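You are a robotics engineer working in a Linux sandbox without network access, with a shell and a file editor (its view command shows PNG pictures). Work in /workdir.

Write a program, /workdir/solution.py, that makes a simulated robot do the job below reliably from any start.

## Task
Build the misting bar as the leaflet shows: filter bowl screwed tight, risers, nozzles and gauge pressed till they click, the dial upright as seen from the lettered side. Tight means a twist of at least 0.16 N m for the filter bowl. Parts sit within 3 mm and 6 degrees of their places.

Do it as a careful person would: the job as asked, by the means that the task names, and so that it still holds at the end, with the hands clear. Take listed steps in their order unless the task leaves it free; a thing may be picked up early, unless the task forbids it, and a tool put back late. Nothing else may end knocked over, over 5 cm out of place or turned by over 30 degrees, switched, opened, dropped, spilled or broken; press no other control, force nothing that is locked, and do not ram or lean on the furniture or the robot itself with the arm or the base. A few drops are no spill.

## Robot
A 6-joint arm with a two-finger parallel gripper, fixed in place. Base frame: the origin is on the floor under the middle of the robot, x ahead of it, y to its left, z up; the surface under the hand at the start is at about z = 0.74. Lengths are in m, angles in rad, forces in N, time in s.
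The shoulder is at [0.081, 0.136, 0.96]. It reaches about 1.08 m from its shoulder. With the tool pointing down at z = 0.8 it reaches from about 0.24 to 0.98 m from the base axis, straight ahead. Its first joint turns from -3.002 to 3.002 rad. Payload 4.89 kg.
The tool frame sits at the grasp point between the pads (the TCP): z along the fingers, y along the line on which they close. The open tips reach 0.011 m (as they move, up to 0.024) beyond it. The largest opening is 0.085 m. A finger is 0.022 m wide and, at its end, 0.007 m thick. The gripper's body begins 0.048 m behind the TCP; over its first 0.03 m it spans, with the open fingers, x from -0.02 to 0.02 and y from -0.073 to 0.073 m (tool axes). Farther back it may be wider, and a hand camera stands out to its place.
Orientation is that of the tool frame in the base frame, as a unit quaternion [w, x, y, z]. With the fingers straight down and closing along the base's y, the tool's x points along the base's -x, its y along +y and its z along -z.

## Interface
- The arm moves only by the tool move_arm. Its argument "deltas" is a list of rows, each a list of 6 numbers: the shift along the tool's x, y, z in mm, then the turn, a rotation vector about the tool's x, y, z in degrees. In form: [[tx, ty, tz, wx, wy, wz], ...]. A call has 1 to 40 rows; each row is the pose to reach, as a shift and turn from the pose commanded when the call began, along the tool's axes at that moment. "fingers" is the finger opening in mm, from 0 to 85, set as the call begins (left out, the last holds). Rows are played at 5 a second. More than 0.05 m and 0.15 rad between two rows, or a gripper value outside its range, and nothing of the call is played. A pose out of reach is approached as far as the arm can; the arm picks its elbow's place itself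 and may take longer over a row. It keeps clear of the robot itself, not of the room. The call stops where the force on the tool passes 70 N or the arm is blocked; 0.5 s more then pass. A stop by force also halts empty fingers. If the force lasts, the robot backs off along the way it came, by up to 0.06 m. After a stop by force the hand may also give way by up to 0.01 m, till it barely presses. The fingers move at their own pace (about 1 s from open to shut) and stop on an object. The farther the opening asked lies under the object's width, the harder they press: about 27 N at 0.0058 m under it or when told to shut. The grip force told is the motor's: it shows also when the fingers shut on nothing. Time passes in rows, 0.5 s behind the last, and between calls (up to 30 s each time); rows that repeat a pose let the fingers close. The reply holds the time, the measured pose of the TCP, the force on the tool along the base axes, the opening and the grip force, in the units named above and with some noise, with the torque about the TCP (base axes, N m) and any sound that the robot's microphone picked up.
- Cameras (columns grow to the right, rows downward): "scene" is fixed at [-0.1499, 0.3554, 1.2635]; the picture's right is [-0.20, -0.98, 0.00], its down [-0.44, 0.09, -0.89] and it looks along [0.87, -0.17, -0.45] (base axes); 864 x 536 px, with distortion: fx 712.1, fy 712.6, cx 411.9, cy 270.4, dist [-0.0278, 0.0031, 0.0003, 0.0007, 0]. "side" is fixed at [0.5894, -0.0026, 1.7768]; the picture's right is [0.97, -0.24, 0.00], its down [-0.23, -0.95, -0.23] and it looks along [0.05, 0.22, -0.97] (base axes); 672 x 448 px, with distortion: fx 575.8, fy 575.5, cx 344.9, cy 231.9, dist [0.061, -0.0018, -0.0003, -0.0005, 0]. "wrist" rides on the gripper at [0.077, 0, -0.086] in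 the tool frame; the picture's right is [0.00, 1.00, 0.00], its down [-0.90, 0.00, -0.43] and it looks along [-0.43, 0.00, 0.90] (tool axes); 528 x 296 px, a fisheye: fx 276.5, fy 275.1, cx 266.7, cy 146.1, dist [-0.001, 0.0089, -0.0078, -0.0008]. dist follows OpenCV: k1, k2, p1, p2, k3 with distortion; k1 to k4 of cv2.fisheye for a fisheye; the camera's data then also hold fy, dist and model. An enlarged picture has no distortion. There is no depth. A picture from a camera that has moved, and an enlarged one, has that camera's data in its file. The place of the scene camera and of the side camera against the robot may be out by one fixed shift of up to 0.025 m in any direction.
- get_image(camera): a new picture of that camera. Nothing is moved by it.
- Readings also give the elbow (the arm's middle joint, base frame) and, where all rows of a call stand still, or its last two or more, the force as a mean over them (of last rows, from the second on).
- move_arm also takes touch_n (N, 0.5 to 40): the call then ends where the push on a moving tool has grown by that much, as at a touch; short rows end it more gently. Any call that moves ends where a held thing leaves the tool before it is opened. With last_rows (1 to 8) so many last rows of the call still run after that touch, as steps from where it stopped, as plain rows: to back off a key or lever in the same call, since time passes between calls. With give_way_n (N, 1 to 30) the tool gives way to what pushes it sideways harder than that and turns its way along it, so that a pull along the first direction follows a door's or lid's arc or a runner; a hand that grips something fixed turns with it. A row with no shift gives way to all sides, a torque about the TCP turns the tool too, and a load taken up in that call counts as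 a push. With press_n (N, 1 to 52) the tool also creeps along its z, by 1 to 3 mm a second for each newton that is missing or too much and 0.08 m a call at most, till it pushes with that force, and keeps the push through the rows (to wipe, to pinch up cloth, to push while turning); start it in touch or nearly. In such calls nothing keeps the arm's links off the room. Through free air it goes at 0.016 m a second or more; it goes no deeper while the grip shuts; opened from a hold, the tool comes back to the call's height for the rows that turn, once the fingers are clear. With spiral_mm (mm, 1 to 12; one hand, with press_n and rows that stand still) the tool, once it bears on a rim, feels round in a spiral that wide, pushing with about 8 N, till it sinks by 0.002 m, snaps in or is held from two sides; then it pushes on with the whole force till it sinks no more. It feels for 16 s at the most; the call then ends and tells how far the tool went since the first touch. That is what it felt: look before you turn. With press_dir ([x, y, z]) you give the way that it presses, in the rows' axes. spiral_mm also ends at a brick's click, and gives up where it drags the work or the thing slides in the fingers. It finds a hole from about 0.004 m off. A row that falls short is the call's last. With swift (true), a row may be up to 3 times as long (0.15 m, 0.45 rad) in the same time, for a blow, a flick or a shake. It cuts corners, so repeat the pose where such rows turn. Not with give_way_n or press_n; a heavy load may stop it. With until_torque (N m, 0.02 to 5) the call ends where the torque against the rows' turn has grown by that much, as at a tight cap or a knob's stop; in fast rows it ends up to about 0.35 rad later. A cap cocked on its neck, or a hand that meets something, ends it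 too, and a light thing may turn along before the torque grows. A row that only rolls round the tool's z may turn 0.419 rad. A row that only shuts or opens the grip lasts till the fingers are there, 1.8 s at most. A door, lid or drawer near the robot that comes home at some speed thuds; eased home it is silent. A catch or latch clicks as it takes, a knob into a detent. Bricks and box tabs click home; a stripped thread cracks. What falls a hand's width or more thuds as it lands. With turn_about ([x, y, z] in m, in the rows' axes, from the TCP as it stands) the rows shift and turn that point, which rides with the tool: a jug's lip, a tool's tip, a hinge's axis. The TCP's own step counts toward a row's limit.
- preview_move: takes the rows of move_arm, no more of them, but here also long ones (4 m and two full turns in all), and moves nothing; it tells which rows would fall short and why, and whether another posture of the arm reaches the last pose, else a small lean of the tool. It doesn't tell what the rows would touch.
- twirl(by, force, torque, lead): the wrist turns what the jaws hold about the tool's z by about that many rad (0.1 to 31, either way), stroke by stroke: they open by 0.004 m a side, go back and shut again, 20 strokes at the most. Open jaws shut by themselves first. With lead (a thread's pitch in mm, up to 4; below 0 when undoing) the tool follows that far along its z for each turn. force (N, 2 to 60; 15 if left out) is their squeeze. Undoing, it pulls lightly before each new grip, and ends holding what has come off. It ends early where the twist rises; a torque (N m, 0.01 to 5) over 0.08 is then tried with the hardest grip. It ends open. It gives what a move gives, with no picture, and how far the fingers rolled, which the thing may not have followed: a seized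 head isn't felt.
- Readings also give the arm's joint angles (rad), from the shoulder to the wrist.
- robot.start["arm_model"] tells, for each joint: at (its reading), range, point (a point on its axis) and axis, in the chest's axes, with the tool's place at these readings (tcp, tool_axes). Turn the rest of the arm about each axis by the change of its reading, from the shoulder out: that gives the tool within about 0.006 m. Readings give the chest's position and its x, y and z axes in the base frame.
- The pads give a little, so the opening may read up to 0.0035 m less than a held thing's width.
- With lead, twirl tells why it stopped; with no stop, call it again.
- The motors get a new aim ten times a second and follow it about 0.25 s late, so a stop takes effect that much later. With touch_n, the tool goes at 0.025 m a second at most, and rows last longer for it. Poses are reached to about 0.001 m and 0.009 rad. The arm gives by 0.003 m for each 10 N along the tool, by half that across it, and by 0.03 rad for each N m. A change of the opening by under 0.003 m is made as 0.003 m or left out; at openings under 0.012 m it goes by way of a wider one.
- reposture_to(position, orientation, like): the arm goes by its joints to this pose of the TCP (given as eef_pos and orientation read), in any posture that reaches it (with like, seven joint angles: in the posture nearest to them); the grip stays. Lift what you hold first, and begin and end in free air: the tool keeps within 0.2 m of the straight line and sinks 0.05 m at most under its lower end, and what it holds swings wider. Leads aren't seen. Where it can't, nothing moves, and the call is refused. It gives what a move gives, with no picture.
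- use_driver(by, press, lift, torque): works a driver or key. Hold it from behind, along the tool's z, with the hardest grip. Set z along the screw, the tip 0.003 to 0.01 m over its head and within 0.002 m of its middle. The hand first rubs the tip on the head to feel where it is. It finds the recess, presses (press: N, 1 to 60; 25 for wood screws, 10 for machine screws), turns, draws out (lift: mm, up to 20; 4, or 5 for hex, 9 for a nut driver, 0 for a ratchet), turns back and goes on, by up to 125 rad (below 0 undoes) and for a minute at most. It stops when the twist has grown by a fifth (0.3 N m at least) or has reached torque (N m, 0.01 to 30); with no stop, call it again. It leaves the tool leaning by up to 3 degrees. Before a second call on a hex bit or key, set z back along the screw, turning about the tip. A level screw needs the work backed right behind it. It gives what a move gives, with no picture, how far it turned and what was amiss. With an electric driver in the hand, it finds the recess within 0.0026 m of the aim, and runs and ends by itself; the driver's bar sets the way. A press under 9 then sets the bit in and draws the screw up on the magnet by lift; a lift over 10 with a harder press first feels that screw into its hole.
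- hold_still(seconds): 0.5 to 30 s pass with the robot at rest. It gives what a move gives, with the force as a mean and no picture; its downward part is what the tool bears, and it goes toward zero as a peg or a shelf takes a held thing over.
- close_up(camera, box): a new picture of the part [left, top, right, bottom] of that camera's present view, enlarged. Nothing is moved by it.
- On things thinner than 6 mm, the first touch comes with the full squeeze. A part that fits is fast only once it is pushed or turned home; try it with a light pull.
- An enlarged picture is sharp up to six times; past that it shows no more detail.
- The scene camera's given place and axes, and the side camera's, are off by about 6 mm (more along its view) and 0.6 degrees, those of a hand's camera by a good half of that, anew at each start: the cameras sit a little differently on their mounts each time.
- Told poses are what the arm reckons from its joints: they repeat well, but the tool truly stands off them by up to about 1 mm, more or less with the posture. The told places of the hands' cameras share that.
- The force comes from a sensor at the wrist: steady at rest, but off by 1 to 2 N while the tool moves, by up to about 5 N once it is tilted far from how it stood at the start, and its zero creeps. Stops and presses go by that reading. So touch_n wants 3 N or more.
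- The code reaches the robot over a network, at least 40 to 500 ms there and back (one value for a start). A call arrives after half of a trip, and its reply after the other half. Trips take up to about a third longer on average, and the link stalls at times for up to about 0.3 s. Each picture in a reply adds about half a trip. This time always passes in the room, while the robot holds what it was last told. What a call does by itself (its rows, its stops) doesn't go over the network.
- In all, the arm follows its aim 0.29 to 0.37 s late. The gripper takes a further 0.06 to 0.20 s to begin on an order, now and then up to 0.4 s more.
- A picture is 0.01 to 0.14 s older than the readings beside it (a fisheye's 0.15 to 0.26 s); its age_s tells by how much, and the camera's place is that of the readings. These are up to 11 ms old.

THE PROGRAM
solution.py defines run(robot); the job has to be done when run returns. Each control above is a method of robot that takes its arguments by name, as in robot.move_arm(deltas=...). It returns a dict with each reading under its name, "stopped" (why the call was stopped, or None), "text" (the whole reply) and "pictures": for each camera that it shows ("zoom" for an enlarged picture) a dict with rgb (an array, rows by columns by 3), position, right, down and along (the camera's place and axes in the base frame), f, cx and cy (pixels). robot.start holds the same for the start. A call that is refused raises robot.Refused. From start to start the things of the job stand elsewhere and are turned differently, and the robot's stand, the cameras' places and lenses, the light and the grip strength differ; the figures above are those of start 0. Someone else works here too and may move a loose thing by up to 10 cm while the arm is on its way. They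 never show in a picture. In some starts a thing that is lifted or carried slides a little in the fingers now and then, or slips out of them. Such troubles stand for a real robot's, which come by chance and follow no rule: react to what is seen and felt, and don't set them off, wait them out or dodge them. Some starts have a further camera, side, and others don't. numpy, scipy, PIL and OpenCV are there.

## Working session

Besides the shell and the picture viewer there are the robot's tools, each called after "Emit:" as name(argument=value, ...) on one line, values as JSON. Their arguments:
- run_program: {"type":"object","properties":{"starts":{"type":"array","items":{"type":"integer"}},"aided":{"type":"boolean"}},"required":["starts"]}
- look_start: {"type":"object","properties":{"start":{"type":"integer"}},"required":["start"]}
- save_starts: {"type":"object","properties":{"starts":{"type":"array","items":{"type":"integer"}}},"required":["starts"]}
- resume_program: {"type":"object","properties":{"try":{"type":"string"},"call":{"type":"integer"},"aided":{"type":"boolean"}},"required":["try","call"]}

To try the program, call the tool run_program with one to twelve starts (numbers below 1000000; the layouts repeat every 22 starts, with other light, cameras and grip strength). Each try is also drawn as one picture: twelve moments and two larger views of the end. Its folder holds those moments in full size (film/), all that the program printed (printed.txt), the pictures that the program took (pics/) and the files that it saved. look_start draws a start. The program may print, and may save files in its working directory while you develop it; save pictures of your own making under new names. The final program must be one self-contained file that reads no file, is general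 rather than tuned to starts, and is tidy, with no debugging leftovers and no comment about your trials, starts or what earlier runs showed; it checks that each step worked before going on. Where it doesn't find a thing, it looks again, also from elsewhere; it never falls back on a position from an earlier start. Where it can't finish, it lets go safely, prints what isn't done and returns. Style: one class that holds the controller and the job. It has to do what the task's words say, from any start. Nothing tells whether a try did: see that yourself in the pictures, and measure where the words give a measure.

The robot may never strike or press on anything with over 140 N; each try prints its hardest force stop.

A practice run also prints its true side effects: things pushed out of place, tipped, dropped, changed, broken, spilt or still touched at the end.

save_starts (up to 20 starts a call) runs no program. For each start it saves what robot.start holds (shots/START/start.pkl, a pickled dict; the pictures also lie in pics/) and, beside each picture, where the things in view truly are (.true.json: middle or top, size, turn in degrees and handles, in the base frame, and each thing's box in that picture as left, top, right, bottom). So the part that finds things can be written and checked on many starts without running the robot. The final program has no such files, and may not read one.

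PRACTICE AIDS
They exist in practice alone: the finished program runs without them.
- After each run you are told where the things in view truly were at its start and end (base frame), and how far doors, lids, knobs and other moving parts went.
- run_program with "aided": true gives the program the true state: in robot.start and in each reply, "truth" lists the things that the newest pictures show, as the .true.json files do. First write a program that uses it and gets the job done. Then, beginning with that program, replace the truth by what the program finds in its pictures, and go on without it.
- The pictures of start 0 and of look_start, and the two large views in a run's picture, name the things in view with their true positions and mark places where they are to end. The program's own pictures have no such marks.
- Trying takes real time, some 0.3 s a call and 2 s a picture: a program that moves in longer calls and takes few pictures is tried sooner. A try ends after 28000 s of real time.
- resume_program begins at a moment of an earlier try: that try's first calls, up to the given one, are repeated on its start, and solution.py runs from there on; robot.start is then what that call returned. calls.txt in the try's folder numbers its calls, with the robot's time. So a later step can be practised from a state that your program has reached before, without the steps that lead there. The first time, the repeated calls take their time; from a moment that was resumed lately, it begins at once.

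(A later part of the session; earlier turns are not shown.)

```bash
cd /workdir && sed -n 860,1330p solution.py | cut -c1-125
```

```text
            trials = [piece(name, middle(part) - axis * part.shape.length / 2, axis) for axis in leaning]
            part = max(part, best_of(trials, 3), key=self.credit)
        if name == "cartridge" and part.axis[2] < 0:
            part.foot, part.axis = part.foot + part.axis * part.shape.length, -part.axis
        return part

    def footing(self, part):
        """One for a pose that can be, less as it sinks into the table, zero if it floats or lies in something else."""
        clearance = underside(part) - self.origin[2]
        lowest = part.shape.entry + 0.003 if part.axis[2] > 0.9 else 0.002
        core = part.foot + np.linspace(lowest, part.shape.length - 0.002, 8)[:, None] * part.axis
        support = self.solids(self.skin(part), [part] + [other for other in self.parts if not other.seated], 0.01).min()
        possible = min(support, clearance) < 0.006 and self.solids(core, [part]).min() > -0.0005
        return possible * np.clip((clearance + 0.012) / 0.008, 0, 1)

    def credit(self, part):
        return part.score * self.footing(part)

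    def plausible(self, part):
        return self.credit(part) > 0.4

    def promise(self, part):
        """A part's score, less something for each time that a close look at that spot has found nothing."""
        return part.score - 0.2 * sum(np.linalg.norm(middle(part) - spot) < 0.012 for spot in self.empty_spots)

    def find_parts(self, names, pictures):
        """Adds to the known parts those of the given names that the pictures show; a name may come more than once."""
        for name in dict.fromkeys(names):
            found = []
            for paint, height in SHAPES[name].keys:
                for point in self.sightings(pictures, paint, SHAPES[name], height * MM):
                    if sum(self.promise(part) > 0.65 for part in found) >= names.count(name):
                        break
                    taken = any(self.gap_to(part, point) < 0.002 and part.score > 0.6 for part in found)
                    if not taken and self.solids(point) > 0.001 and not self.on_map(self.clutter, point):
                        found += filter(self.plausible, [self.recognise(name, point, height * MM, pictures)])
            found.sort(key=self.promise, reverse=True)
            for _ in range(names.count(name)):
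                found = [part for part in found if self.plausible(part)]
                self.parts, found = self.parts + found[:1], found[1:]

    # ---- mapping what else is in the way ----

    def on_map(self, layer, points):
        cells = np.rint((((points - self.origin) @ self.axes)[..., :2] - MAP_CORNER) / CELL).astype(int)
        column, row = np.moveaxis(np.clip(cells, 0, [len(MAP_X) - 1, len(MAP_Y) - 1]), -1, 0)
        return layer[row, column]

    def mark_known(self):
        """Marks the pixels in which the survey's views show the bare table or a known thing."""
        for view in self.views:
            view.known = (view.classes & WOOD > 0) & (view.tones[..., 1] + view.tones[..., 2] > -0.07)
            view.known &= view.tones[..., 0] > -0.35
            view.known |= self.covered(view, self.body + self.racks, self.fittings + self.parts)

    def hidden(self, heights):
        """For each height, the cells that no view of the survey sees through to something known."""
        hidden = np.ones((len(heights), len(MAP_Y), len(MAP_X)), bool)
        for view in self.views:
            known = cv2.erode((view.known & np.isinf(view.near)).astype(np.uint8), np.ones((3, 3)))
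            known = cv2.morphologyEx(known, cv2.MORPH_OPEN, np.ones((9, 9)))
            hidden &= [self.flatten(view, known, height) == 0 for height in heights]
        return hidden

    def find_clutter(self):
        """Marks the cells that lie off the table or under big things such as the leaflet."""
        self.mark_known()
        hidden = self.hidden([0.0])[0]
        self.clutter = cv2.morphologyEx(hidden.astype(np.uint8), cv2.MORPH_OPEN, np.ones((17, 17))) > 0
        self.table_end = MAP_X[np.sum(~hidden, axis=0) * CELL > 0.15].max()
        self.table_front = MAP_Y[np.sum(~hidden, axis=1) * CELL > 0.25].min()

    def map_obstacles(self):
        """Works out the distance to everything on the table that is neither the manifold, a rack nor a part."""
        x, y = np.meshgrid(MAP_X, MAP_Y)
        heights = np.arange(0, CLUTTER_TOP, 2 * CELL)
        blocked = self.hidden(heights) & (y > self.table_front + 0.015) & (x < self.table_end - 0.015)
        footprint = ndimage.binary_opening(blocked[0] & blocked[1], np.ones((5, 5)))
        near = ndimage.distance_transform_edt(~footprint) * CELL < 0.045
        for level, height in enumerate(heights):
            blocked[level] &= near if height < 0.14 else blocked[level - 1]
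        # The leaflet stands behind the manifold and leans back from its lower edge.
        labels = ndimage.label(self.clutter & (y > 0.04) & (y < 0.3) & (x < self.table_end - 0.015))[0]
        behind = labels[(labels > 0) & (np.abs(x) < 0.2)]
        if len(behind) * CELL ** 2 > 0.005:
            leaflet = labels == np.bincount(behind).argmax()
            columns = leaflet.any(axis=0)
            edge = MAP_Y[leaflet.argmax(axis=0)]
            slope, offset = stats.theilslopes(edge[columns], MAP_X[columns], method="joint")[:2]
            above = heights[:, None, None] > 0.012 + LEAFLET_SLOPE * (y - offset - slope * x)
            blocked &= ~(above & (ndimage.distance_transform_edt(~leaflet) * CELL < 0.05))
        blocked = ndimage.binary_opening(blocked, np.ones((1, 2, 2)))[:, ::2, ::2]
        self.distances = ndimage.distance_transform_edt(~blocked).astype(np.float32) * 2 * CELL - CELL

    def unmap(self, parts):
        """Takes parts off the map of obstacles that stood there during the survey but were not recognised then."""
        parts = [part for part in parts if self.room(self.skin(part)).min() < 0
                 and self.suits([part], self.views, 0.004) > 0.45]
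        if parts:
            for view in self.views:
                view.known |= self.covered(view, [], parts)
            self.map_obstacles()

    # ---- surveying ----

    def unfold(self):
        """Brings an arm that starts folded over backwards into the kind of posture that all planning is made for."""
        if np.abs(self.joints(self.p[None], self.R[None])[0] - self.q).max() < 0.2:
            return
        pan = np.clip(np.arctan2(self.p[1], self.p[0]), -1.0, 1.0)
        q = np.array([pan, 0.0, 1.4, 1.4, np.pi / 2, pan])
        arm = self.links(q[None])
        self.note(self.call("reposture_to", position=arm.p[0].tolist(), like=np.insert(q, 2, 0.0).tolist(),
                            orientation=np.roll(Rotation.from_matrix(arm.R[0]).as_quat(), 1).tolist()))
        self.aim = self.p, self.R
        if np.abs(self.q - q).max() > 0.2:
            raise RuntimeError("the arm cannot unfold")

    def fixed_views(self):
        """Pictures from the cameras in the room, and then from the hand as it turns on the spot."""
        for camera, shot in self.robot.start["pictures"].items():
            if camera != "wrist":
                box = [0, 0, *shot["rgb"].shape[1::-1]]
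                yield self.develop(self.call("close_up", camera=camera, box=box)["pictures"]["zoom"])
        for roll in (0.0, -1.4, -2.8, 1.4, 2.8):
            self.follow(self.between([self.q, np.r_[self.q[:5], roll]]), fingers=OPEN / MM)
            yield self.photo(self.p + self.R @ [0, 0, 0.3], 0.5)

    def find_manifold(self):
        """Spots the manifold from afar and makes sure of it from above; returns that picture."""
        self.shift(max(TABLE_Z + 0.34 - self.p[2], 0) * UP, 0.04)
        for picture in self.fixed_views():
            for _ in range(3):
                score, origin, axes = self.spot_manifold(picture)
                if score < 0.17:
                    break
                self.place_manifold(origin, axes)
                if np.isfinite(picture.near).any() and score > 0.28 and self.register([picture], 0.012) > 0.2:
                    return picture
                self.viewpoint(self.origin, 0.46, self.axes @ [0, -0.5, 1], 0.0)
                picture = self.photo(self.origin, 0.36)
        raise RuntimeError("the manifold is nowhere to be seen")

    def sweep(self):
        """Looks at the whole bench from many sides; yields each picture."""
        for (x, y), lean, roll in SURVEY:
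            if self.viewpoint(self.bench(x, y), 0.46, self.axes @ np.r_[lean, 1], roll):
                yield self.photo(self.bench(x, y), 0.30)

    def survey(self):
        """Learns where the manifold, the racks, the parts and all else stand, and how the hand camera sits."""
        self.views, close_ups = [self.find_manifold()], []
        self.wood = self.views[0].wood
        self.find_clutter()
        for view in self.sweep():
            self.views.append(view)
            if len(self.views) < 4:
                self.find_clutter()
            ports = min(self.bench(np.array([-0.1, 0.09]), 0, BAR_TOP), key=lambda p: np.linalg.norm(p - self.p))
            if 2 < len(self.views) < 10:
                close_ups.append(self.photo(ports, 0.09))
        if self.register(self.views + close_ups, 0.014, [0.003] * 3 + [0.006] * 3) < 0.3:
            raise RuntimeError("the manifold cannot be measured")
        self.find_racks(self.views)
        self.find_clutter()
        self.find_parts(KIT, self.views)
        self.mark_known()
        self.map_obstacles()

    def remeasure(self):
        """Measures the manifold anew: it stands loose on the table, and work on it can shift it."""
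        before, self.disturbed = self.bar, False
        for slack in (0.005, 0.014):
            spot, direction = self.fittings[2].foot, self.bar.axes @ [0, -0.5, 1]
            pictures = [self.photo(spot, 0.14) for roll in (-1.5, 1.5) if self.viewpoint(spot, 0.3, direction, roll)]
            if self.register(pictures, slack, lift=0.01 * MM) > 0.4:
                return
            self.place_manifold(before.origin, before.axes)
            self.viewpoint(before.origin, 0.46, direction, 0.0)
            score, origin, axes = self.spot_manifold(self.photo(before.origin, 0.36))
            if score > 0.1:
                self.place_manifold(np.r_[origin[:2], before.origin[2]], axes)
        self.place_manifold(before.origin, before.axes)

    def forget(self, part):
        """Drops a part from the known ones, and notes where to look for it."""
        self.parts = [other for other in self.parts if other is not part]
        self.last_seen = np.r_[middle(part)[:2], self.origin[2]]
        self.held = None if part is self.held else self.held

    @contextmanager
    def without(self, part, *stand_ins):
        """Leaves a part out of the known ones for a while."""
        known, self.parts = self.parts, [other for other in self.parts if other is not part] + list(stand_ins)
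        try:
            yield
        finally:
            self.parts = known

    def loose(self, name):
        return [part for part in self.parts if part.name == name and not part.seated]

    def take_stock(self, pictures):
        """Forgets loose parts that the pictures no longer show in their places, and looks for all that are missing."""
        for part in [part for part in self.parts if not part.seated or part.name == "strainer"
                     and self.solids(middle(part) + 0.02 * UP) > 0]:
            showing = [picture for picture in pictures if self.lookup(picture, middle(part), picture.near)[1]]
            if len(showing) > 1 and self.suits([part], showing, 0.002) < 0.35:
                self.forget(part)
        missing = list(KIT)
        for part in self.parts:
            missing.remove(part.name)
        known = len(self.parts)
        self.find_parts(missing, pictures)
        self.unmap(self.parts[known:])

    def locate(self, name):
        """A loose part of this name. Where a part has gone missing, it looks there first, and then everywhere."""
        if self.last_seen is not None:
            spot, self.last_seen, pictures = self.last_seen, None, []
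            for lean in ((0, -0.7), (0.5, 0.2), (-0.5, 0.2), (0, 0)):
                if self.viewpoint(spot, 0.34, self.axes @ np.r_[lean, 1]):
                    pictures.append(self.photo(spot, 0.19))
            self.take_stock(pictures)
            self.last_seen = None
        if not self.loose(name):
            self.take_stock(list(self.sweep()))
        if not self.loose(name):
            raise RuntimeError("it is nowhere to be seen")
        return max(self.loose(name), key=self.promise)

    def settled(self, part, pictures):
        """The part fitted as resting on the table alone, if that suits the pictures about as well; else as it is."""
        pitch = min([np.pi / 2, -np.pi / 2, *part.shape.pitches], key=lambda slope: abs(np.sin(slope) - part.axis[2]))
        axis = np.cos(pitch) * unit(part.axis * [1, 1, 0] + 1e-9) + np.sin(pitch) * UP
        rest = piece(part.name, middle(part) - axis * part.shape.length / 2, axis)
        if axis @ part.axis < np.cos(0.2) or abs(underside(rest) - self.origin[2]) > 0.003:
            return part
        rest.foot[2] += self.origin[2] - underside(rest)
        rest.score = self.fit([rest], pictures, [0.003, 0.003, 0.0002, 0.001, 0.001, 0.1], 0.003)
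        if abs(pitch) < 1:
            rest.foot[2] += TABLE_Z - underside(rest)
        return rest if rest.score > part.score - 0.07 else part

    def measure(self, part, pictures):
        """The pose, near the part's supposed one but turned in any way, that close pictures show."""
        found, height = piece(part.name, part.foot, part.axis), part.shape.keys[0][1] * MM
        found.score = self.fit([found], pictures, [0.004] * 3 + [0.1] * 3, 0.008)
        for _ in range(3):
            found = max(found, self.recognise(part.name, found.foot + height * found.axis, height, pictures),
                        key=lambda trial: self.credit(trial) + 0.03 * trial.axis[2])
            if not 0.3 < found.score < 0.6:
                break
        return self.settled(found, pictures)

    def study(self, part, first=None):
        """Measures a part anew, in any pose, from here and from a little aside; returns the pictures."""
        radius = part.shape.length / 2 + 0.02
        pictures = [first or self.photo(middle(part), radius)]
        if self.sidestep(0.045, OPEN):
            pictures.append(self.photo(middle(part), radius))
        with self.without(part):
            found = self.measure(part, pictures)
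            present = self.footing(found) > 0.9 and min(self.suits([found], [view], 0) for view in pictures) > 0.4
        if not present:
            self.forget(part)
            self.empty_spots.append(middle(part))
            raise RuntimeError("it is not where it was")
        part.foot, part.axis, part.score = found.foot, found.axis, found.score
        self.unmap([part])
        self.table_end = max(self.table_end, np.max((self.skin(part) - self.origin) @ self.axes[:, 0]) + 0.002)
        return pictures

    # ---- planning grasps ----

    def grasps(self, form):
        """Ways to hold a shape across its axis: its foot and axis in the tool frame, and how firm the hold is."""
        grid = np.meshgrid(np.radians(np.arange(-165, 181, 15)), np.array([-10, -7.5, -4, 0, 4, 7.5, 10]) * MM,
                           np.array([0.5, 2, 3.5, 5, 6.5, 8, 10, 13, 18]) * MM, form.grips)
        angle, aside, deep, grip = (g.ravel() for g in grid)
        axis = np.stack([np.sin(angle), 0 * angle, -np.cos(angle)], -1)
        foot = np.stack([aside, 0 * aside, self.tip(form.girth) - deep], -1) - grip[:, None] * axis
        heights = np.arange(0.25, form.length / MM, 0.5) * MM
        line = foot[:, None] + heights[:, None] * axis[:, None]
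        back = self.tip(form.girth) - line[..., 2]
        on_pad = np.minimum.reduce([0.011 - np.abs(line[..., 0]), back, 0.037 - back])
        radius = np.interp(grip, form.h, form.r)
        excess = np.interp(heights, form.h, form.r) - radius[:, None]
        usual, collar = grip == form.grips[0], radius > form.girth / 2 + MM
        contact = np.sum(np.clip(on_pad / 0.005, 0, 1) * (np.abs(excess) < 0.3 * MM), axis=1) * 0.5 * MM
        keep = (contact > 2 * MM) & ~np.any((on_pad > -0.003) & (excess > 0.3 * MM), axis=1)
        keep &= usual | (aside == 0) & ((np.abs(axis[:, 0]) > 0.6) | collar & (axis[:, 2] > 0))
        keep &= (np.abs(aside) < 0.008) | (np.abs(axis[:, 0]) > 0.8) & (form is SHAPES["strainer"])
        firm = np.sqrt(np.minimum(contact / min(contact.max(), 0.02), 1)) - 8 * np.abs(aside)
        firm -= 2 * np.abs(deep - 0.013) + 0.3 * ~usual + 0.7 * collar
        if form is SHAPES["gauge"]:
            firm -= 0.4 * ~self.faces_lens(axis)
        central = usual & (aside == 0) & (deep > 0.009)
        return Record(foot=foot[keep], axis=axis[keep], firm=firm[keep], central=central[keep])

    @staticmethod
    def faces_lens(axis):
        """Whether the hand camera can see the top of a part that is held with this axis in the tool frame."""
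        return axis @ unit(LENS) > 0.4

    def poses(self, grasps, foot, axis):
        """Tool poses for each grasp, at each azimuth about the axis, of a part that is placed thus."""
        first = across(axis)[0] if abs(axis[2]) < 0.9 else unit(np.cross(axis, np.cross(self.R[:, 1], axis)))
        y = turn(AZIMUTHS[:, None] * axis) @ first
        world = np.stack([np.cross(y, axis), y, 0 * y + axis], -1)
        inner = np.reshape(grasps.axis, (-1, 3))
        y = unit([0, 1, 0] - inner * inner[:, 1:2])
        R = world @ np.stack([np.cross(y, inner), y, inner], -2)[:, None]
        return foot - (R @ np.reshape(grasps.foot, (-1, 1, 3, 1)))[..., 0], R

    @staticmethod
    def uprightness(R):
        """Zero for a tool that points straight down, less as it leans, and minus infinity where it leans too far."""
        return np.where(R[..., 2, 2] < -0.2, -0.3 * np.arccos(np.clip(-R[..., 2, 2], -1, 1)) ** 2, -np.inf)

    def ease(self, p, R, part, opening, rise, placed=True):
        """How well tool poses suit closing on the part, and rising from there: 0 at best, minus infinity at worst."""
        size, p, R = p.shape[:-1], p.reshape(-1, 3), R.reshape(-1, 3, 3)
        ease, closed = self.uprightness(R), min(part.shape.girth, opening)
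        lowest = p[:, 2] + R[:, 2, 2] * self.tip(closed) - np.abs(R[:, 2, :2]) @ [0.011, closed / 2 + 0.007]
        ease[lowest < TABLE_Z] = -np.inf
        rows = np.flatnonzero(np.isfinite(ease))
        low, high = self.postures(p[rows], R[rows]), self.postures(p[rows] + rise * UP, R[rows])
        gap = np.where(np.abs(high - low).sum(axis=1) < 2, 1.0, -1.0)
        for q, width, skip in ((low, opening, [] if placed else [part]), (low, closed, [part]),
                               ((low + high) / 2, opening, [part]), (high, opening, [part])):
            good = gap > 0.8 * MM
            if good.any():
                gap[good] = np.minimum(gap[good], self.clearance(q[good], width, skip, 0.005))
        strain = np.maximum(0.6 - high[:, 2], 0) + 6 * np.maximum(0.3 - low[:, 2], 0)
        strain += np.maximum(np.abs(low[:, 4] - 1.5) - 0.8, 0)
        strain += 0.3 * sum(np.abs(high - q).max(axis=1) < 0.3 for q in self.dead_ends)
        cost = 1.2 * (1 - gap / 0.005) ** 2 + strain + 0.02 * np.abs(high - self.q).sum(axis=1)
        ease[rows] -= np.where(gap > 0.8 * MM, cost, np.inf)
        return ease.reshape(size)

    def rests(self, part):
        """Poses in which the part could lie in the open; those with its top toward the robot come first."""
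        spots = self.bench(*np.meshgrid(MAP_X[::4], MAP_Y[MAP_Y > self.table_front + 0.07][::4])).reshape(-1, 3)
        free = np.minimum.reduce([self.solids(spots + 0.01 * UP, [part], 0.08), self.room(spots + 0.01 * UP),
                                  self.room(spots + 0.1 * UP) - 0.06])
        merit = free - 0.15 * np.abs(np.linalg.norm((spots - SHOULDER)[:, :2], axis=1) - 0.62)
        merit -= 0.02 * np.linalg.norm(spots - part.foot, axis=1)
        places = []
        for _ in range(3):
            places.append(np.r_[spots[np.argmax(merit), :2], TABLE_Z + part.shape.radius])
            merit[np.linalg.norm(spots - places[-1], axis=1) < 0.1] = -np.inf
        rests = []
        for angles in ([0], [50, -50], [100, -100], [180]):
            for place in places:
                axes = heading(np.arctan2(*(SHOULDER - place)[1::-1]) + np.radians(angles))
                rests += [piece(part.name, place - axis * part.shape.length / 2, axis) for axis in axes]
        return rests

    def leaning(self, rest, pitch):
        """A pose with one end raised from a lying one, so that a part which is let go in it falls into the other."""
        axis = np.cos(pitch) * rest.axis + np.sin(pitch) * UP
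        part = piece(rest.name, rest.foot + (rest.axis - axis) * rest.shape.length * (pitch < 0), axis)
        part.foot[2] += self.origin[2] - underside(part)
        return part

    def choose(self, part, goal, least=-np.inf, lift=MM):
        """The best grasp that takes the part to this height over the goal, if there is one of the least merit."""
        grasps, best = self.grasps(part.shape), None
        p, R = self.poses(grasps, part.foot, part.axis)
        goal_p, goal_R = self.poses(grasps, goal.foot + lift * UP, goal.axis)
        bound = grasps.firm + self.uprightness(R).max(axis=1) + self.uprightness(goal_R).max(axis=1)
        order = np.argsort(-bound - 0.01 * np.sum(R * self.R, axis=(2, 3)).max(axis=1))
        for spare, handicap in ((0.014, 0.0), (0.008, 0.1)):
            opening = 2 * part.shape.radius + spare
            for rows in np.array_split(order, 16):
                rows = rows[bound[rows] - handicap > least + 0.15]
                if not len(rows):
                    break
                lifting = self.ease(p[rows], R[rows], part, opening, HOVER)
                merit = grasps.firm[rows] + lifting.max(axis=1) - handicap
                good = merit > least
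                merit[good] += self.ease(goal_p[rows[good]], goal_R[rows[good]], part, part.shape.girth + 0.01,
                                         part.shape.entry + 0.02, False).max(axis=1)
                if merit.max() > least:
                    least, pose = merit.max(), (rows[np.argmax(merit)], np.argmax(lifting[np.argmax(merit)]))
                    best = Record(p=p[pose], R=R[pose], opening=opening, merit=least, goal=goal)
        return best

    def plan(self, part, goal):
        """A grasp that takes the part to its goal, or else to a rest from which it can be taken better; or None."""
        best = self.choose(part, goal)
        least = best.merit if best else -np.inf
        if least > -0.3:
            return best
        for rest in self.rests(part):
            there = self.choose(part, self.leaning(rest, -0.42 * (part.axis[2] < -0.7)), least + 0.3, 0.006)
            if there:
                with self.without(part, rest):
                    onward = self.choose(rest, goal, least + 0.3)
                merit = min(there.merit, onward.merit) - 0.3 if onward else min(there.merit, 0) - 1.5
                if merit > least:
                    best, least = there, merit
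                if onward and onward.merit > min(there.merit, -0.3):
                    break
        return best

    # ---- handling ----

    def go(self, p, R, width):
        """Travels to a tool pose; one that cannot be reached is avoided from then on."""
        q = self.postures(p[None], R[None])[0]
        if not (np.all(np.isfinite(q)) and self.travel(q, width)):
            self.dead_ends.append(q)
            raise RuntimeError("the way is blocked")

    def shift(self, offset, step=0.015, **options):
        return self.play(*self.line(self.aim[0] + offset, self.aim[1], step), **options)

    def wait(self, rows=1, **options):
        return self.play(*(np.repeat(pose[None], rows, 0) for pose in self.aim), **options)

    def over(self, p, R):
        """The lowest point well over a tool pose at which the hand has room to open wide."""
        points = p + np.r_[HOVER:0.17:0.02, 0.04, 0.02, 0.0][:, None] * UP
        q = self.postures(points, np.repeat(R[None], len(points), 0))
        return points[np.argmax(self.clearance(q, OPEN, [self.held], 0.01))]

    def rise(self):
        """Lifts the hand straight up into free air."""
        self.play(*self.line(self.over(*self.aim), self.aim[1], 0.015))

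    def zero_load(self):
        self.tare, self.load = self.tare + self.load, np.zeros(6)

    def unload(self):
        """Backs off by as much as the arm has given under its load."""
        for least in (4, 7, 7):
            force = self.load[:3] @ self.R
            if np.linalg.norm(force) > least:
                self.shift(self.R @ (force * [0.2, 0.2, 0.4]) * MM, 0.01)

    def clasp(self, part, p, R, opening):
        """Comes down on the part from above with the fingers open, and closes them on it."""
        self.go(p + HOVER * UP, R, opening)
        self.zero_load()
        if not self.play(*self.line(p, R, 0.005), touch_n=6):
            if self.p[2] - p[2] > 0.003:
                raise RuntimeError("the fingers met something")
            self.shift(0.001 * UP)
        self.close(part, opening)

    def close(self, part, opening):
        least, most = part.shape.girth - 0.0035, 2 * part.shape.radius + 0.001
        self.wait(fingers=0)
        if not least < self.width < most:
            self.wait(2)
        if not least < self.width < most:
            self.wait(fingers=opening / MM)
            raise RuntimeError("the fingers did not close on it")
        self.take_up(part, part)

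    def take_up(self, part, seen):
        """Notes that the part is in the fingers, in the pose that was seen but centred between them."""
        axis, pinch = unit(seen.axis @ self.R * [1, 0, 1]), nearest(seen, self.p + 0.01 * self.R[:, 2])
        foot = (pinch - self.p) @ self.R * [1, 0, 1] - (pinch - seen.foot) @ seen.axis * axis
        self.held, self.grip = part, Record(foot=foot, axis=axis)
        part.foot, part.axis = self.p + self.R @ foot, self.R @ axis

    def lift(self):
        """Lifts what is in the fingers, gently at first; lets go of it if it turns out to be fast on something."""
```

```bash
cd /workdir && sed -n 1330,1822p solution.py
```

```text
        """Lifts what is in the fingers, gently at first; lets go of it if it turns out to be fast on something."""
        p = self.aim[0] + LIFT * np.linspace(0.2, 1, 10)[:, None] ** 2 * UP
        if not self.play(p, np.repeat(self.aim[1][None], len(p), 0), touch_n=8):
            self.disturbed = True
            self.release()
            raise RuntimeError("it does not come away")

    def release(self):
        """Lets go without pushing or pulling, and lifts the hand clear."""
        self.unload()
        part, self.held = self.held, None
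        self.wait(fingers=(part.shape.girth + 0.01) / MM)
        self.rise()

    def way_out(self, part):
        """The side to which a lying part has to roll the least before it is easy to grasp, or else has most room."""
        def gap(trial):
            return min(self.solids(self.skin(trial), [part]).min(), self.room(self.skin(trial)).min())

        best, best_way, least = -np.inf, None, min(gap(part) - 0.0005, 0)
        for way in np.array([[1], [-1]]) * across(part.axis)[0]:
            for distance in (0.01, 0.02, 0.035, 0.05, 0.07):
                moved = piece(part.name, part.foot + distance * way, part.axis)
                if gap(moved) < least:
                    break
                with self.without(part, moved):
                    plan = self.choose(moved, moved, best + 15 * distance)
                merit = plan.merit - 15 * distance if plan else distance - 9 - np.linalg.norm(moved.foot - SHOULDER) / 9
                if merit > best:
                    best, best_way = merit, way
        return best_way

    def roll_free(self, part):
        """Rolls a lying part under the shut fingertips, away from whatever is too close to it; True if it could."""
        form, side = part.shape, self.way_out(part) if abs(part.axis[2]) < 0.7 else None
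        if side is None:
            return False
        low, high = form.bands[:2, form.bands[2] > form.girth / 2 - 0.3 * MM]
        crest = part.foot + part.axis * (low.min() + high.max()) / 2 + form.girth / 2 * UP
        grid = np.meshgrid(np.radians([0, 15, 30, 45, 60]), AZIMUTHS[::2], AZIMUTHS[::6], np.array([-4, -1, 2]) * MM)
        lean, azimuth, yaw, ahead = (g.ravel() for g in grid)
        upright = np.stack([np.cross(UP, side), side, -UP], -1)
        R = turn(lean[:, None] * heading(azimuth)) @ turn(yaw[:, None] * UP) @ upright
        edge = np.column_stack([-np.tanh(R[:, 2, :2] * 8) * [0.011, 0.007], 0 * lean + self.tip(0)])
        p = crest + ahead[:, None] * side - (R @ edge[..., None])[..., 0]
        ease = self.ease(p, R, part, 0.0, 0.03, False) - 30 * ahead
        if not np.isfinite(ease).any():
            return False
        best = np.argmax(ease)
        travel = 0.5 * form.radius - ahead[best]
        self.wait(fingers=0)
        self.go(p[best] + 0.03 * UP, R[best], 0.0)
        self.zero_load()
        self.shift(-0.034 * UP, 0.002, touch_n=4)
        self.shift(2 * travel * side, 0.003, press_n=5, press_dir=(-UP @ self.R).tolist())
        self.shift(0.03 * UP, 0.005)
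        part.foot = part.foot + travel * side
        return True

    def clear_around(self, part):
        """Lays aside the nearest loose part that leaves no room for a finger beside this one; True if there was one."""
        others = [other for other in self.parts if not other.seated and other is not part]
        gaps = [self.gap_to(part, self.samples(other, middle(part))[:, :3]).min() for other in others]
        for other in (others[k] for k in np.argsort(gaps) if gaps[k] < 0.018):
            if self.choose(other, other):
                self.lay_down(self.pick(other, self.rests(other)[0], clearing=False))
                return True
        return False

    def pick(self, part, goal, clearing=True):
        """Measures the part from close by and lifts it; returns the pose that this grasp can take it to.

        Where it cannot be grasped well, what is in the way is laid aside, or the part is rolled into the open.
        """
        plan = self.plan(part, goal)
        for attempt in range(7):
            hover = plan and self.over(plan.p, plan.R)
            if plan and self.clearance(self.postures(hover[None], plan.R[None]), OPEN)[0] > 0.002:
                self.go(hover, plan.R, OPEN)
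            else:
                self.viewpoint(middle(part), 0.22, UP)
            self.study(part)
            plan = self.plan(part, goal)
            cramped = plan is None or plan.merit < -0.6 and attempt < 2 and self.hemmed_in(part)
            if cramped and (clearing and self.clear_around(part) or self.roll_free(part)):
                plan = self.plan(part, goal)
            elif plan is None:
                break
            elif np.trace(self.R.T @ plan.R) > 1 + 2 * np.cos(0.6) or attempt > 2:
                self.clasp(part, plan.p, plan.R, plan.opening)
                self.lift()
                return plan.goal
        raise RuntimeError("there is no way to grasp it")

    def hemmed_in(self, part):
        """Whether the part is lying and something is in the way of a finger on either side of it."""
        beside = np.array([[1], [-1]]) * across(part.axis)[0] * (part.shape.radius + 0.008)
        return abs(part.axis[2]) < 0.5 and self.solids(middle(part) + beside, [part], 0.02).min() < 0.012

    def grip_photo(self):
        """A picture of the held part in which only edges count, since the fingers shade its colours."""
        picture = self.photo(middle(self.held), self.held.shape.length / 2 + 0.015)
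        picture.classes = ~np.zeros_like(picture.classes)
        return picture

    def fit_grip(self, pictures):
        """The pose of the held part that the pictures show, and whether it has slid in the fingers.

        The clear bowl has too few edges to tell.
        """
        part = self.held
        pivot = nearest(part, self.p + 0.01 * self.R[:, 2])
        sight = unit(pivot - pictures[0].position)

        def merit(trial):
            slide = np.linalg.norm(nearest(trial, pivot) - pivot) + abs((trial.foot - part.foot) @ part.axis)
            return trial.score - 5 * slide - 0.2 * np.linalg.norm(trial.axis - part.axis)

        with self.without(part):
            still = piece(part.name, part.foot, part.axis)
            still.score = self.fit([still], pictures, [0.0005] * 3 + [0.005] * 3, 0.001, self.R, pivot=pivot)
            trials = [piece(part.name, pivot + slide + swing @ (part.foot - pivot), swing @ part.axis)
                      for slide in (-0.005 * sight, 0.0, 0.005 * sight, -0.012 * UP, -0.02 * UP)
                      for swing in turn(np.radians(np.arange(-20, 21, 5))[:, None] * self.R[:, 1])]
            for trial in trials:
                trial.score = self.suits([trial], pictures, 0.009)
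            trials = sorted(trials, key=merit)[-4:]
            for trial in trials:
                spread = [0.004, 0.0007, 0.004, 0.005, 0.05, 0.005]
                trial.score = self.fit([trial], pictures, spread, 0.009, self.R, pivot=pivot)
        best = max(trials, key=merit)
        slid = merit(best) > still.score + 0.05 and part.name != "bowl"
        return best if slid else still, slid

    def check_grip(self, free=True):
        """Looks whether the held part has slid in the fingers; returns the picture and the pose that it shows.

        What lies behind the part can pass for it. So a hand that is free to move looks from a second place too.
        """
        picture = self.grip_photo()
        seen, slid = self.fit_grip([picture])
        if slid and free:
            start, first = self.aim, (self.p, self.R)
            self.sidestep(0.02, self.width)
            views = [(picture, *first), (self.grip_photo(), self.p, self.R)]
            self.go(*start, self.width)
            for view, p, R in views:
                view.position, view.axes = self.p + self.R @ R.T @ (view.position - p), view.axes @ R @ self.R.T
            seen, slid = self.fit_grip([view for view, _, _ in views])
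        if slid:
            self.take_up(self.held, seen)
        return picture, seen

    def bring(self, goal, height, lift=MM):
        """Carries the held part to this height over the goal, however it has come to sit in the fingers."""
        part = self.held
        for _ in range(4):
            p, R = self.poses(self.grip, goal.foot + lift * UP, goal.axis)
            ease = self.ease(p[0], R[0], part, part.shape.girth + 0.01, height, False)
            if not np.isfinite(ease).any():
                raise RuntimeError("it sits badly in the fingers")
            self.go(p[0, np.argmax(ease)] + (height - lift) * UP, R[0, np.argmax(ease)], self.width)
            view = self.check_grip()
            if np.linalg.norm(part.foot - goal.foot - height * UP) < 0.008 and part.axis @ goal.axis > np.cos(0.15):
                return view
        raise RuntimeError("it keeps moving in the fingers")

    def lower(self, goal, height, step, **options):
        """Moves the held part in a straight line to this height over the goal; True if nothing stopped it."""
        R = turn(np.cross(self.aim[1] @ self.grip.axis, goal.axis)) @ self.aim[1]
        return self.play(*self.line(goal.foot + height * UP - R @ self.grip.foot, R, step), **options)

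    def lay_down(self, rest):
        self.bring(rest, 0.025, 0.006)
        self.zero_load()
        self.lower(rest, -0.003, 0.002, touch_n=3)
        self.release()

    def press(self, force, rows=8, **options):
        return self.wait(rows, press_n=force, press_dir=(-UP @ self.R).tolist(), **options)

    def insert(self, goal, stop):
        """Slides the held part onto its seat, to this height over it, feeling for the way if it lands on the rim."""
        part, entry = self.held, self.held.shape.entry
        view = self.bring(goal, entry + 0.02)
        if part.name == "gauge" and self.faces_lens(self.grip.axis):
            swing = turn(self.dial_error(*view) * UP)
            R = swing @ turn(np.cross(part.axis, UP)) @ self.R
            p = goal.foot - R @ self.grip.foot
            if self.ease(p, R, part, part.shape.girth + 0.01, entry + 0.02, False) > -1.0:
                self.go(p + (entry + 0.02) * UP, R, self.width)
        self.zero_load()
        self.clicked, self.screwed = False, 0.0
        if self.lower(goal, entry + 0.008, 0.006, touch_n=7):
            self.zero_load()
            self.lower(goal, stop, 0.003, touch_n=5)
        entered = min(0.7 * entry, stop + 0.014)
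        for least, options in ((0.007, {}), (0.0105, {"spiral_mm": 4}), (0.0105, {"spiral_mm": 3})):
            if not self.clicked and part.foot[2] - goal.foot[2] > min(stop + least, entered):
                self.press(7, 5, **options)
        if not self.clicked and part.foot[2] - goal.foot[2] > entered:
            self.lift()
            raise RuntimeError("it does not go in")

    def swivel(self, part, angle, step=0.14, **options):
        """Turns the hand about the part's upright axis."""
        swings = turn(np.linspace(0, angle, int(abs(angle) / step) + 2)[1:, None] * UP)
        return self.play(part.foot + swings @ (self.aim[0] - part.foot), swings @ self.aim[1], **options)

    def grip_to_turn(self, part, angle, opening):
        """Grips the part on its seat such that it can be turned; returns how much of the angle one stroke allows."""
        grasps = self.grasps(part.shape)
        p, R = (pose[grasps.central] for pose in self.poses(grasps, part.foot, UP))
        ease = self.ease(p, R, part, opening, HOVER)
        q = self.joints(p.reshape(-1, 3), R.reshape(-1, 3, 3)).reshape(*ease.shape, 6)
        way, best = int(np.sign(angle)) or 1, (-np.inf, None, 0)
        smooth = np.abs(np.roll(q, -way, 1) - q).sum(axis=2) < 1.5
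        for steps in range(1, min(int(abs(angle) / AZIMUTHS[1]) + 2, 20)):
            ease = np.where(smooth, np.minimum(ease, np.roll(ease, -way, 1)), -np.inf)
            reach = min(steps * AZIMUTHS[1], abs(angle))
            merit = grasps.firm[grasps.central, None] + ease + 0.5 * np.log(reach + 0.01)
            if merit.max() > best[0]:
                best = merit.max(), np.unravel_index(merit.argmax(), merit.shape), way * reach
        if best[1] is None:
            raise RuntimeError("there is no room to turn it")
        self.clasp(part, p[best[1]], R[best[1]], opening)
        return best[2]

    def push(self, part):
        """Presses the part home from above with the shut fingertips."""
        angle = np.radians([0, 15, -15, 30, -30])
        axis = np.stack([np.sin(angle), 0 * angle, -np.cos(angle)], -1)
        touch = np.stack([-0.005 * np.sign(angle), 0 * angle, 0 * angle + self.tip(0)], -1)
        p, R = self.poses(Record(foot=touch - part.shape.length * axis, axis=axis), part.foot, UP)
        ease = self.ease(p, R, part, 0.0, 0.04, False)
        if not np.isfinite(ease).any():
            raise RuntimeError("there is no room to push it")
        best = np.unravel_index(ease.argmax(), ease.shape)
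        self.wait(fingers=0)
        self.go(p[best] + 0.03 * UP, R[best], 0.0)
        self.zero_load()
        self.shift(-0.036 * UP, 0.002, touch_n=4)
        self.press(36 if part.shape.clicks else 8, 12)
        self.unload()
        self.rise()

    # ---- the job ----

    def dial_error(self, picture, gauge):
        """The turn about the vertical that would set the dial upright, read from its red needle."""
        first = unit(np.cross(np.cross(gauge.axis, self.bar.axes[:, 0]), gauge.axis))
        grid = np.mgrid[-140:141, -140:141].transpose(1, 2, 0) * 0.1 * MM
        face = gauge.foot + gauge.shape.length * gauge.axis + grid @ [first, np.cross(gauge.axis, first)]
        tint, seen = self.lookup(picture, face, picture.tones[..., 1])
        seen &= np.linalg.norm(grid, axis=2) < 0.014
        red = tint[seen] - np.median(tint[seen]) if seen.mean() > 0.4 else np.zeros(1)
        if np.percentile(red, 99.5) < 0.08:
            raise RuntimeError("its dial cannot be read")
        spots = grid[seen][red > 0.45 * np.percentile(red, 99.5)]
        way = cv2.fitLine((spots / MM).astype(np.float32), cv2.DIST_HUBER, 0.3, 0.001, 0.001)[:2, 0]
        way = way * np.sign(way @ spots.mean(axis=0))
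        return (NEEDLE - np.arctan2(way[1], way[0]) + np.pi) % (2 * np.pi) - np.pi

    def set_dial(self, gauge, goal):
        """Turns the gauge in its port, before it is pressed home, until the dial is upright."""
        for _ in range(12):
            if self.held and self.faces_lens(self.grip.axis):
                error = self.dial_error(*self.check_grip(free=False))
                if abs(error) < np.radians(1.5):
                    return
                if abs(error) < 0.2:
                    self.swivel(gauge, error)
                    continue
                self.release()
            else:
                if self.held:
                    self.release()
                self.viewpoint(middle(gauge), 0.2, UP)
                picture = self.study(gauge)[0]
                if not self.upright_on(gauge, goal):
                    raise RuntimeError("it is not in its seat")
                error = self.dial_error(picture, gauge)
            gauge.foot, gauge.axis = goal.foot + MM * UP, UP
            self.swivel(gauge, self.grip_to_turn(gauge, error, gauge.shape.girth + 0.012))
            if abs(error) < 0.1 and not self.faces_lens(self.grip.axis):
                return
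        raise RuntimeError("its dial does not come upright")

    def tighten(self, bowl, goal):
        """Screws the bowl down, stroke by stroke, until it resists with more than the twist that is asked for.

        The twist is taken from how the load falls as the fingers open, since the sensor's zero moves with the wrist.
        """
        if self.held:
            self.release()
        opening = bowl.shape.girth + 0.02
        bowl.foot, bowl.axis = goal.foot + THREAD_DEPTH * UP, UP
        stroke = self.grip_to_turn(bowl, -2 * np.pi, opening)
        start, self.disturbed = self.aim, True
        for _ in range(60):
            self.zero_load()
            step = 0.14 if self.screwed - stroke < 0.9 * THREAD_ANGLE else 0.07
            if not self.swivel(bowl, stroke, step, until_torque=1.2 * TIGHT):
                for _ in range(4):
                    if self.twist(bowl) < 1.6 * TIGHT:
                        self.swivel(bowl, -0.035)
            self.wait(2)
            twist, self.held = self.twist(bowl), None
            self.wait(fingers=opening / MM)
            self.wait(2)
            back = np.arctan2(np.cross(self.R[:, 1], start[1][:, 1])[2], start[1][:, 1] @ self.R[:, 1])
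            back = (back + 0.3) % (2 * np.pi) - 0.3
            self.screwed += back
            if twist - self.twist(bowl) > TIGHT:
                return self.rise()
            if self.screwed > 2 * THREAD_ANGLE:
                break
            bowl.foot, bowl.axis = goal.foot + THREAD_DEPTH * UP, UP
            self.swivel(bowl, back)
            self.play(*self.line(*start, 0.01))
            self.close(bowl, opening)
        self.screwed = 0.0
        raise RuntimeError("it does not come tight")

    def twist(self, part):
        """The torque on the hand about the part's upright axis."""
        return self.load[5] + np.cross(self.p - part.foot, self.load[:3])[2]

    def captive(self):
        """Whether the held part, which has not clicked, resists a light pull or a push to either side."""
        self.unload()
        self.shift(0.004 * UP, 0.002)
        self.clicked = self.load[2] < -7
        pushes = []
        for way in () if self.clicked else (0.003, -0.006, 0.003):
            self.shift(way * self.R[:, 1], 0.002)
            self.wait(2)
            pushes.append(self.load[:3] @ self.R[:, 1])
        self.shift(-0.003 * UP, 0.002)
        return self.clicked or pushes[1] - pushes[0] > 3

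    @staticmethod
    def upright_on(part, goal):
        """Whether the part stands in its seat, home or not."""
        offset = part.foot - goal.foot
        return np.hypot(*offset[:2]) < 0.005 and part.axis[2] > np.cos(0.12) and abs(offset[2]) < 0.011

    def secure(self, part, goal):
        """Takes a part that is in its seat the rest of the way, lets go of it and checks that it is home."""
        if part.name == "bowl":
            self.tighten(part, goal)
            if self.screwed > 0.75 * THREAD_ANGLE:
                part.foot, part.axis, part.seated = goal.foot, UP, True
                return
        elif part.name == "gauge" and not self.clicked:
            self.set_dial(part, goal)
        for force in (22, 28):
            if self.held and part.shape.clicks and not self.clicked:
                self.press(force)
        if self.held and part.shape.clicks and not self.clicked and not self.captive():
            self.lift()
            self.set_aside()
            raise RuntimeError("it missed its seat")
        if self.held:
            self.release()
        for pushes in range(3):
            self.wait(fingers=OPEN / MM)
            pressed = self.clicked or pushes or not part.shape.clicks
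            part.foot, part.axis = goal.foot, UP
            glance = self.photo(middle(part), part.shape.length / 2 + 0.02)
            part.score = self.suits([part], [glance], 0.002)
            if part.score < 0.6 or part.name == "bowl" or part.shape.clicks and not self.clicked:
                self.study(part, glance)
            if not self.upright_on(part, goal):
                raise RuntimeError("it is not in its seat")
            if pressed and part.foot[2] - goal.foot[2] < 0.003:
                part.foot, part.axis, part.seated = goal.foot, UP, True
                return
            if part.name == "bowl" or pushes == 2:
                raise RuntimeError("it is not home")
            self.push(part)

    def install(self, goal):
        """Tries to fit a part of the goal's kind in the goal's pose, and ends with an empty hand.

        A part that stands in its seat but will not go home is taken out again at every other try.
        """
        name, failures, stubborn = goal.name, 0, False
        stop = {"bowl": THREAD_DEPTH - 0.001, "gauge": 0.004}.get(name, -0.001)
        self.clicked = False
        for _ in range(8):
            fitting = False
            try:
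                if self.held and (failures > 1 or self.held.name != name):
                    failures = 0
                    self.set_aside()
                if self.disturbed and not self.held:
                    self.remeasure()
                part = self.held or self.locate(name)
                part = next((other for other in self.loose(name) if self.upright_on(other, goal)), part)
                stubborn = not self.held and not stubborn and self.upright_on(part, goal)
                if not self.held and not stubborn:
                    reached = self.pick(part, goal)
                    if reached is not goal:
                        self.lay_down(reached)
                        continue
                fitting = True
                if self.held:
                    self.insert(goal, stop)
                return self.secure(part, goal)
            except RuntimeError as trouble:
                print(f"{name}: {trouble}")
                failures += 1
                self.disturbed |= fitting
                self.back_off(goal)
        if self.held:
            self.set_aside()

    def back_off(self, goal):
        """Gets the hand into free air after a step went wrong; a part that is in its seat is left there."""
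        try:
            if self.held and self.upright_on(self.held, goal):
                self.release()
            elif self.clearance(self.q[None], self.width, [self.held], laden=bool(self.held))[0] < 0.02:
                self.rise()
        except RuntimeError as trouble:
            print(f"{goal.name}: {trouble}")

    def set_aside(self):
        """Lays the held part down in the open; one that sits too badly for that is let go where it touches down."""
        part = self.held
        rests = [(self.leaning(rest, pitch), 0.02 * k + 0.3 * abs(pitch))
                 for k, rest in enumerate(self.rests(part)) for pitch in (0, -0.5, 0.5, 1.0)]
        ease = [self.ease(*self.poses(self.grip, rest.foot + 0.006 * UP, rest.axis), part, part.shape.girth + 0.01,
                          0.03, False).max() - cost for rest, cost in rests]
        rest = rests[np.argmax(ease)][0]
        try:
            self.lay_down(rest)
        except RuntimeError:
            if not self.held:
                raise
            self.touch_down(middle(rest))
        if abs(part.axis[2]) > 0.1 or underside(part) > TABLE_Z + 0.004:
            self.forget(part)

    def touch_down(self, spot):
        """Lowers the upright hand on a spot until the held part or the fingers reach the table, and lets go."""
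        R = turn(AZIMUTHS[:, None] * UP) @ np.diag([-1.0, 1.0, -1.0])
        p = np.resize(np.r_[spot[:2], TABLE_Z + self.tip(0) + 0.003], (len(R), 3))
        best = np.argmax(self.ease(p, R, self.held, self.held.shape.girth + 0.01, 0.12, False))
        self.go(p[best] + 0.12 * UP, R[best], self.width)
        self.zero_load()
        self.play(*self.line(p[best], R[best], 0.004), touch_n=4)
        self.release()

    def undone(self, goals):
        seated = [part for part in self.parts if part.seated]
        return [goal for goal in goals
                if not any(part.name == goal.name and self.upright_on(part, goal) for part in seated)]

    def build(self):
        """Goes through the steps in their order; where one fails, it looks over the whole bench and tries again."""
        for attempt in range(3):
            if attempt:
                self.take_stock(list(self.sweep()))
            for step in self.steps:
                for goal in self.undone(step):
                    self.install(goal)
                if self.undone(step):
                    break
            else:
                return

    def work(self):
        """Does the job, leaves the hand empty and clear, and tells what is not done."""
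        for stage in (self.unfold, self.survey, self.build):
            try:
                stage()
            except Exception as trouble:
                print(f"Stopped: {trouble}")
                break
        try:
            if self.held:
                self.set_aside()
            self.rise()
        except RuntimeError as trouble:
            print(f"While clearing away: {trouble}")
        missing = [goal.name for step in self.steps for goal in self.undone(step)]
        print(f"Not fitted: {', '.join(missing)}." if missing else "The misting bar is built.")


def run(robot):
    Assembler(robot).work()
```

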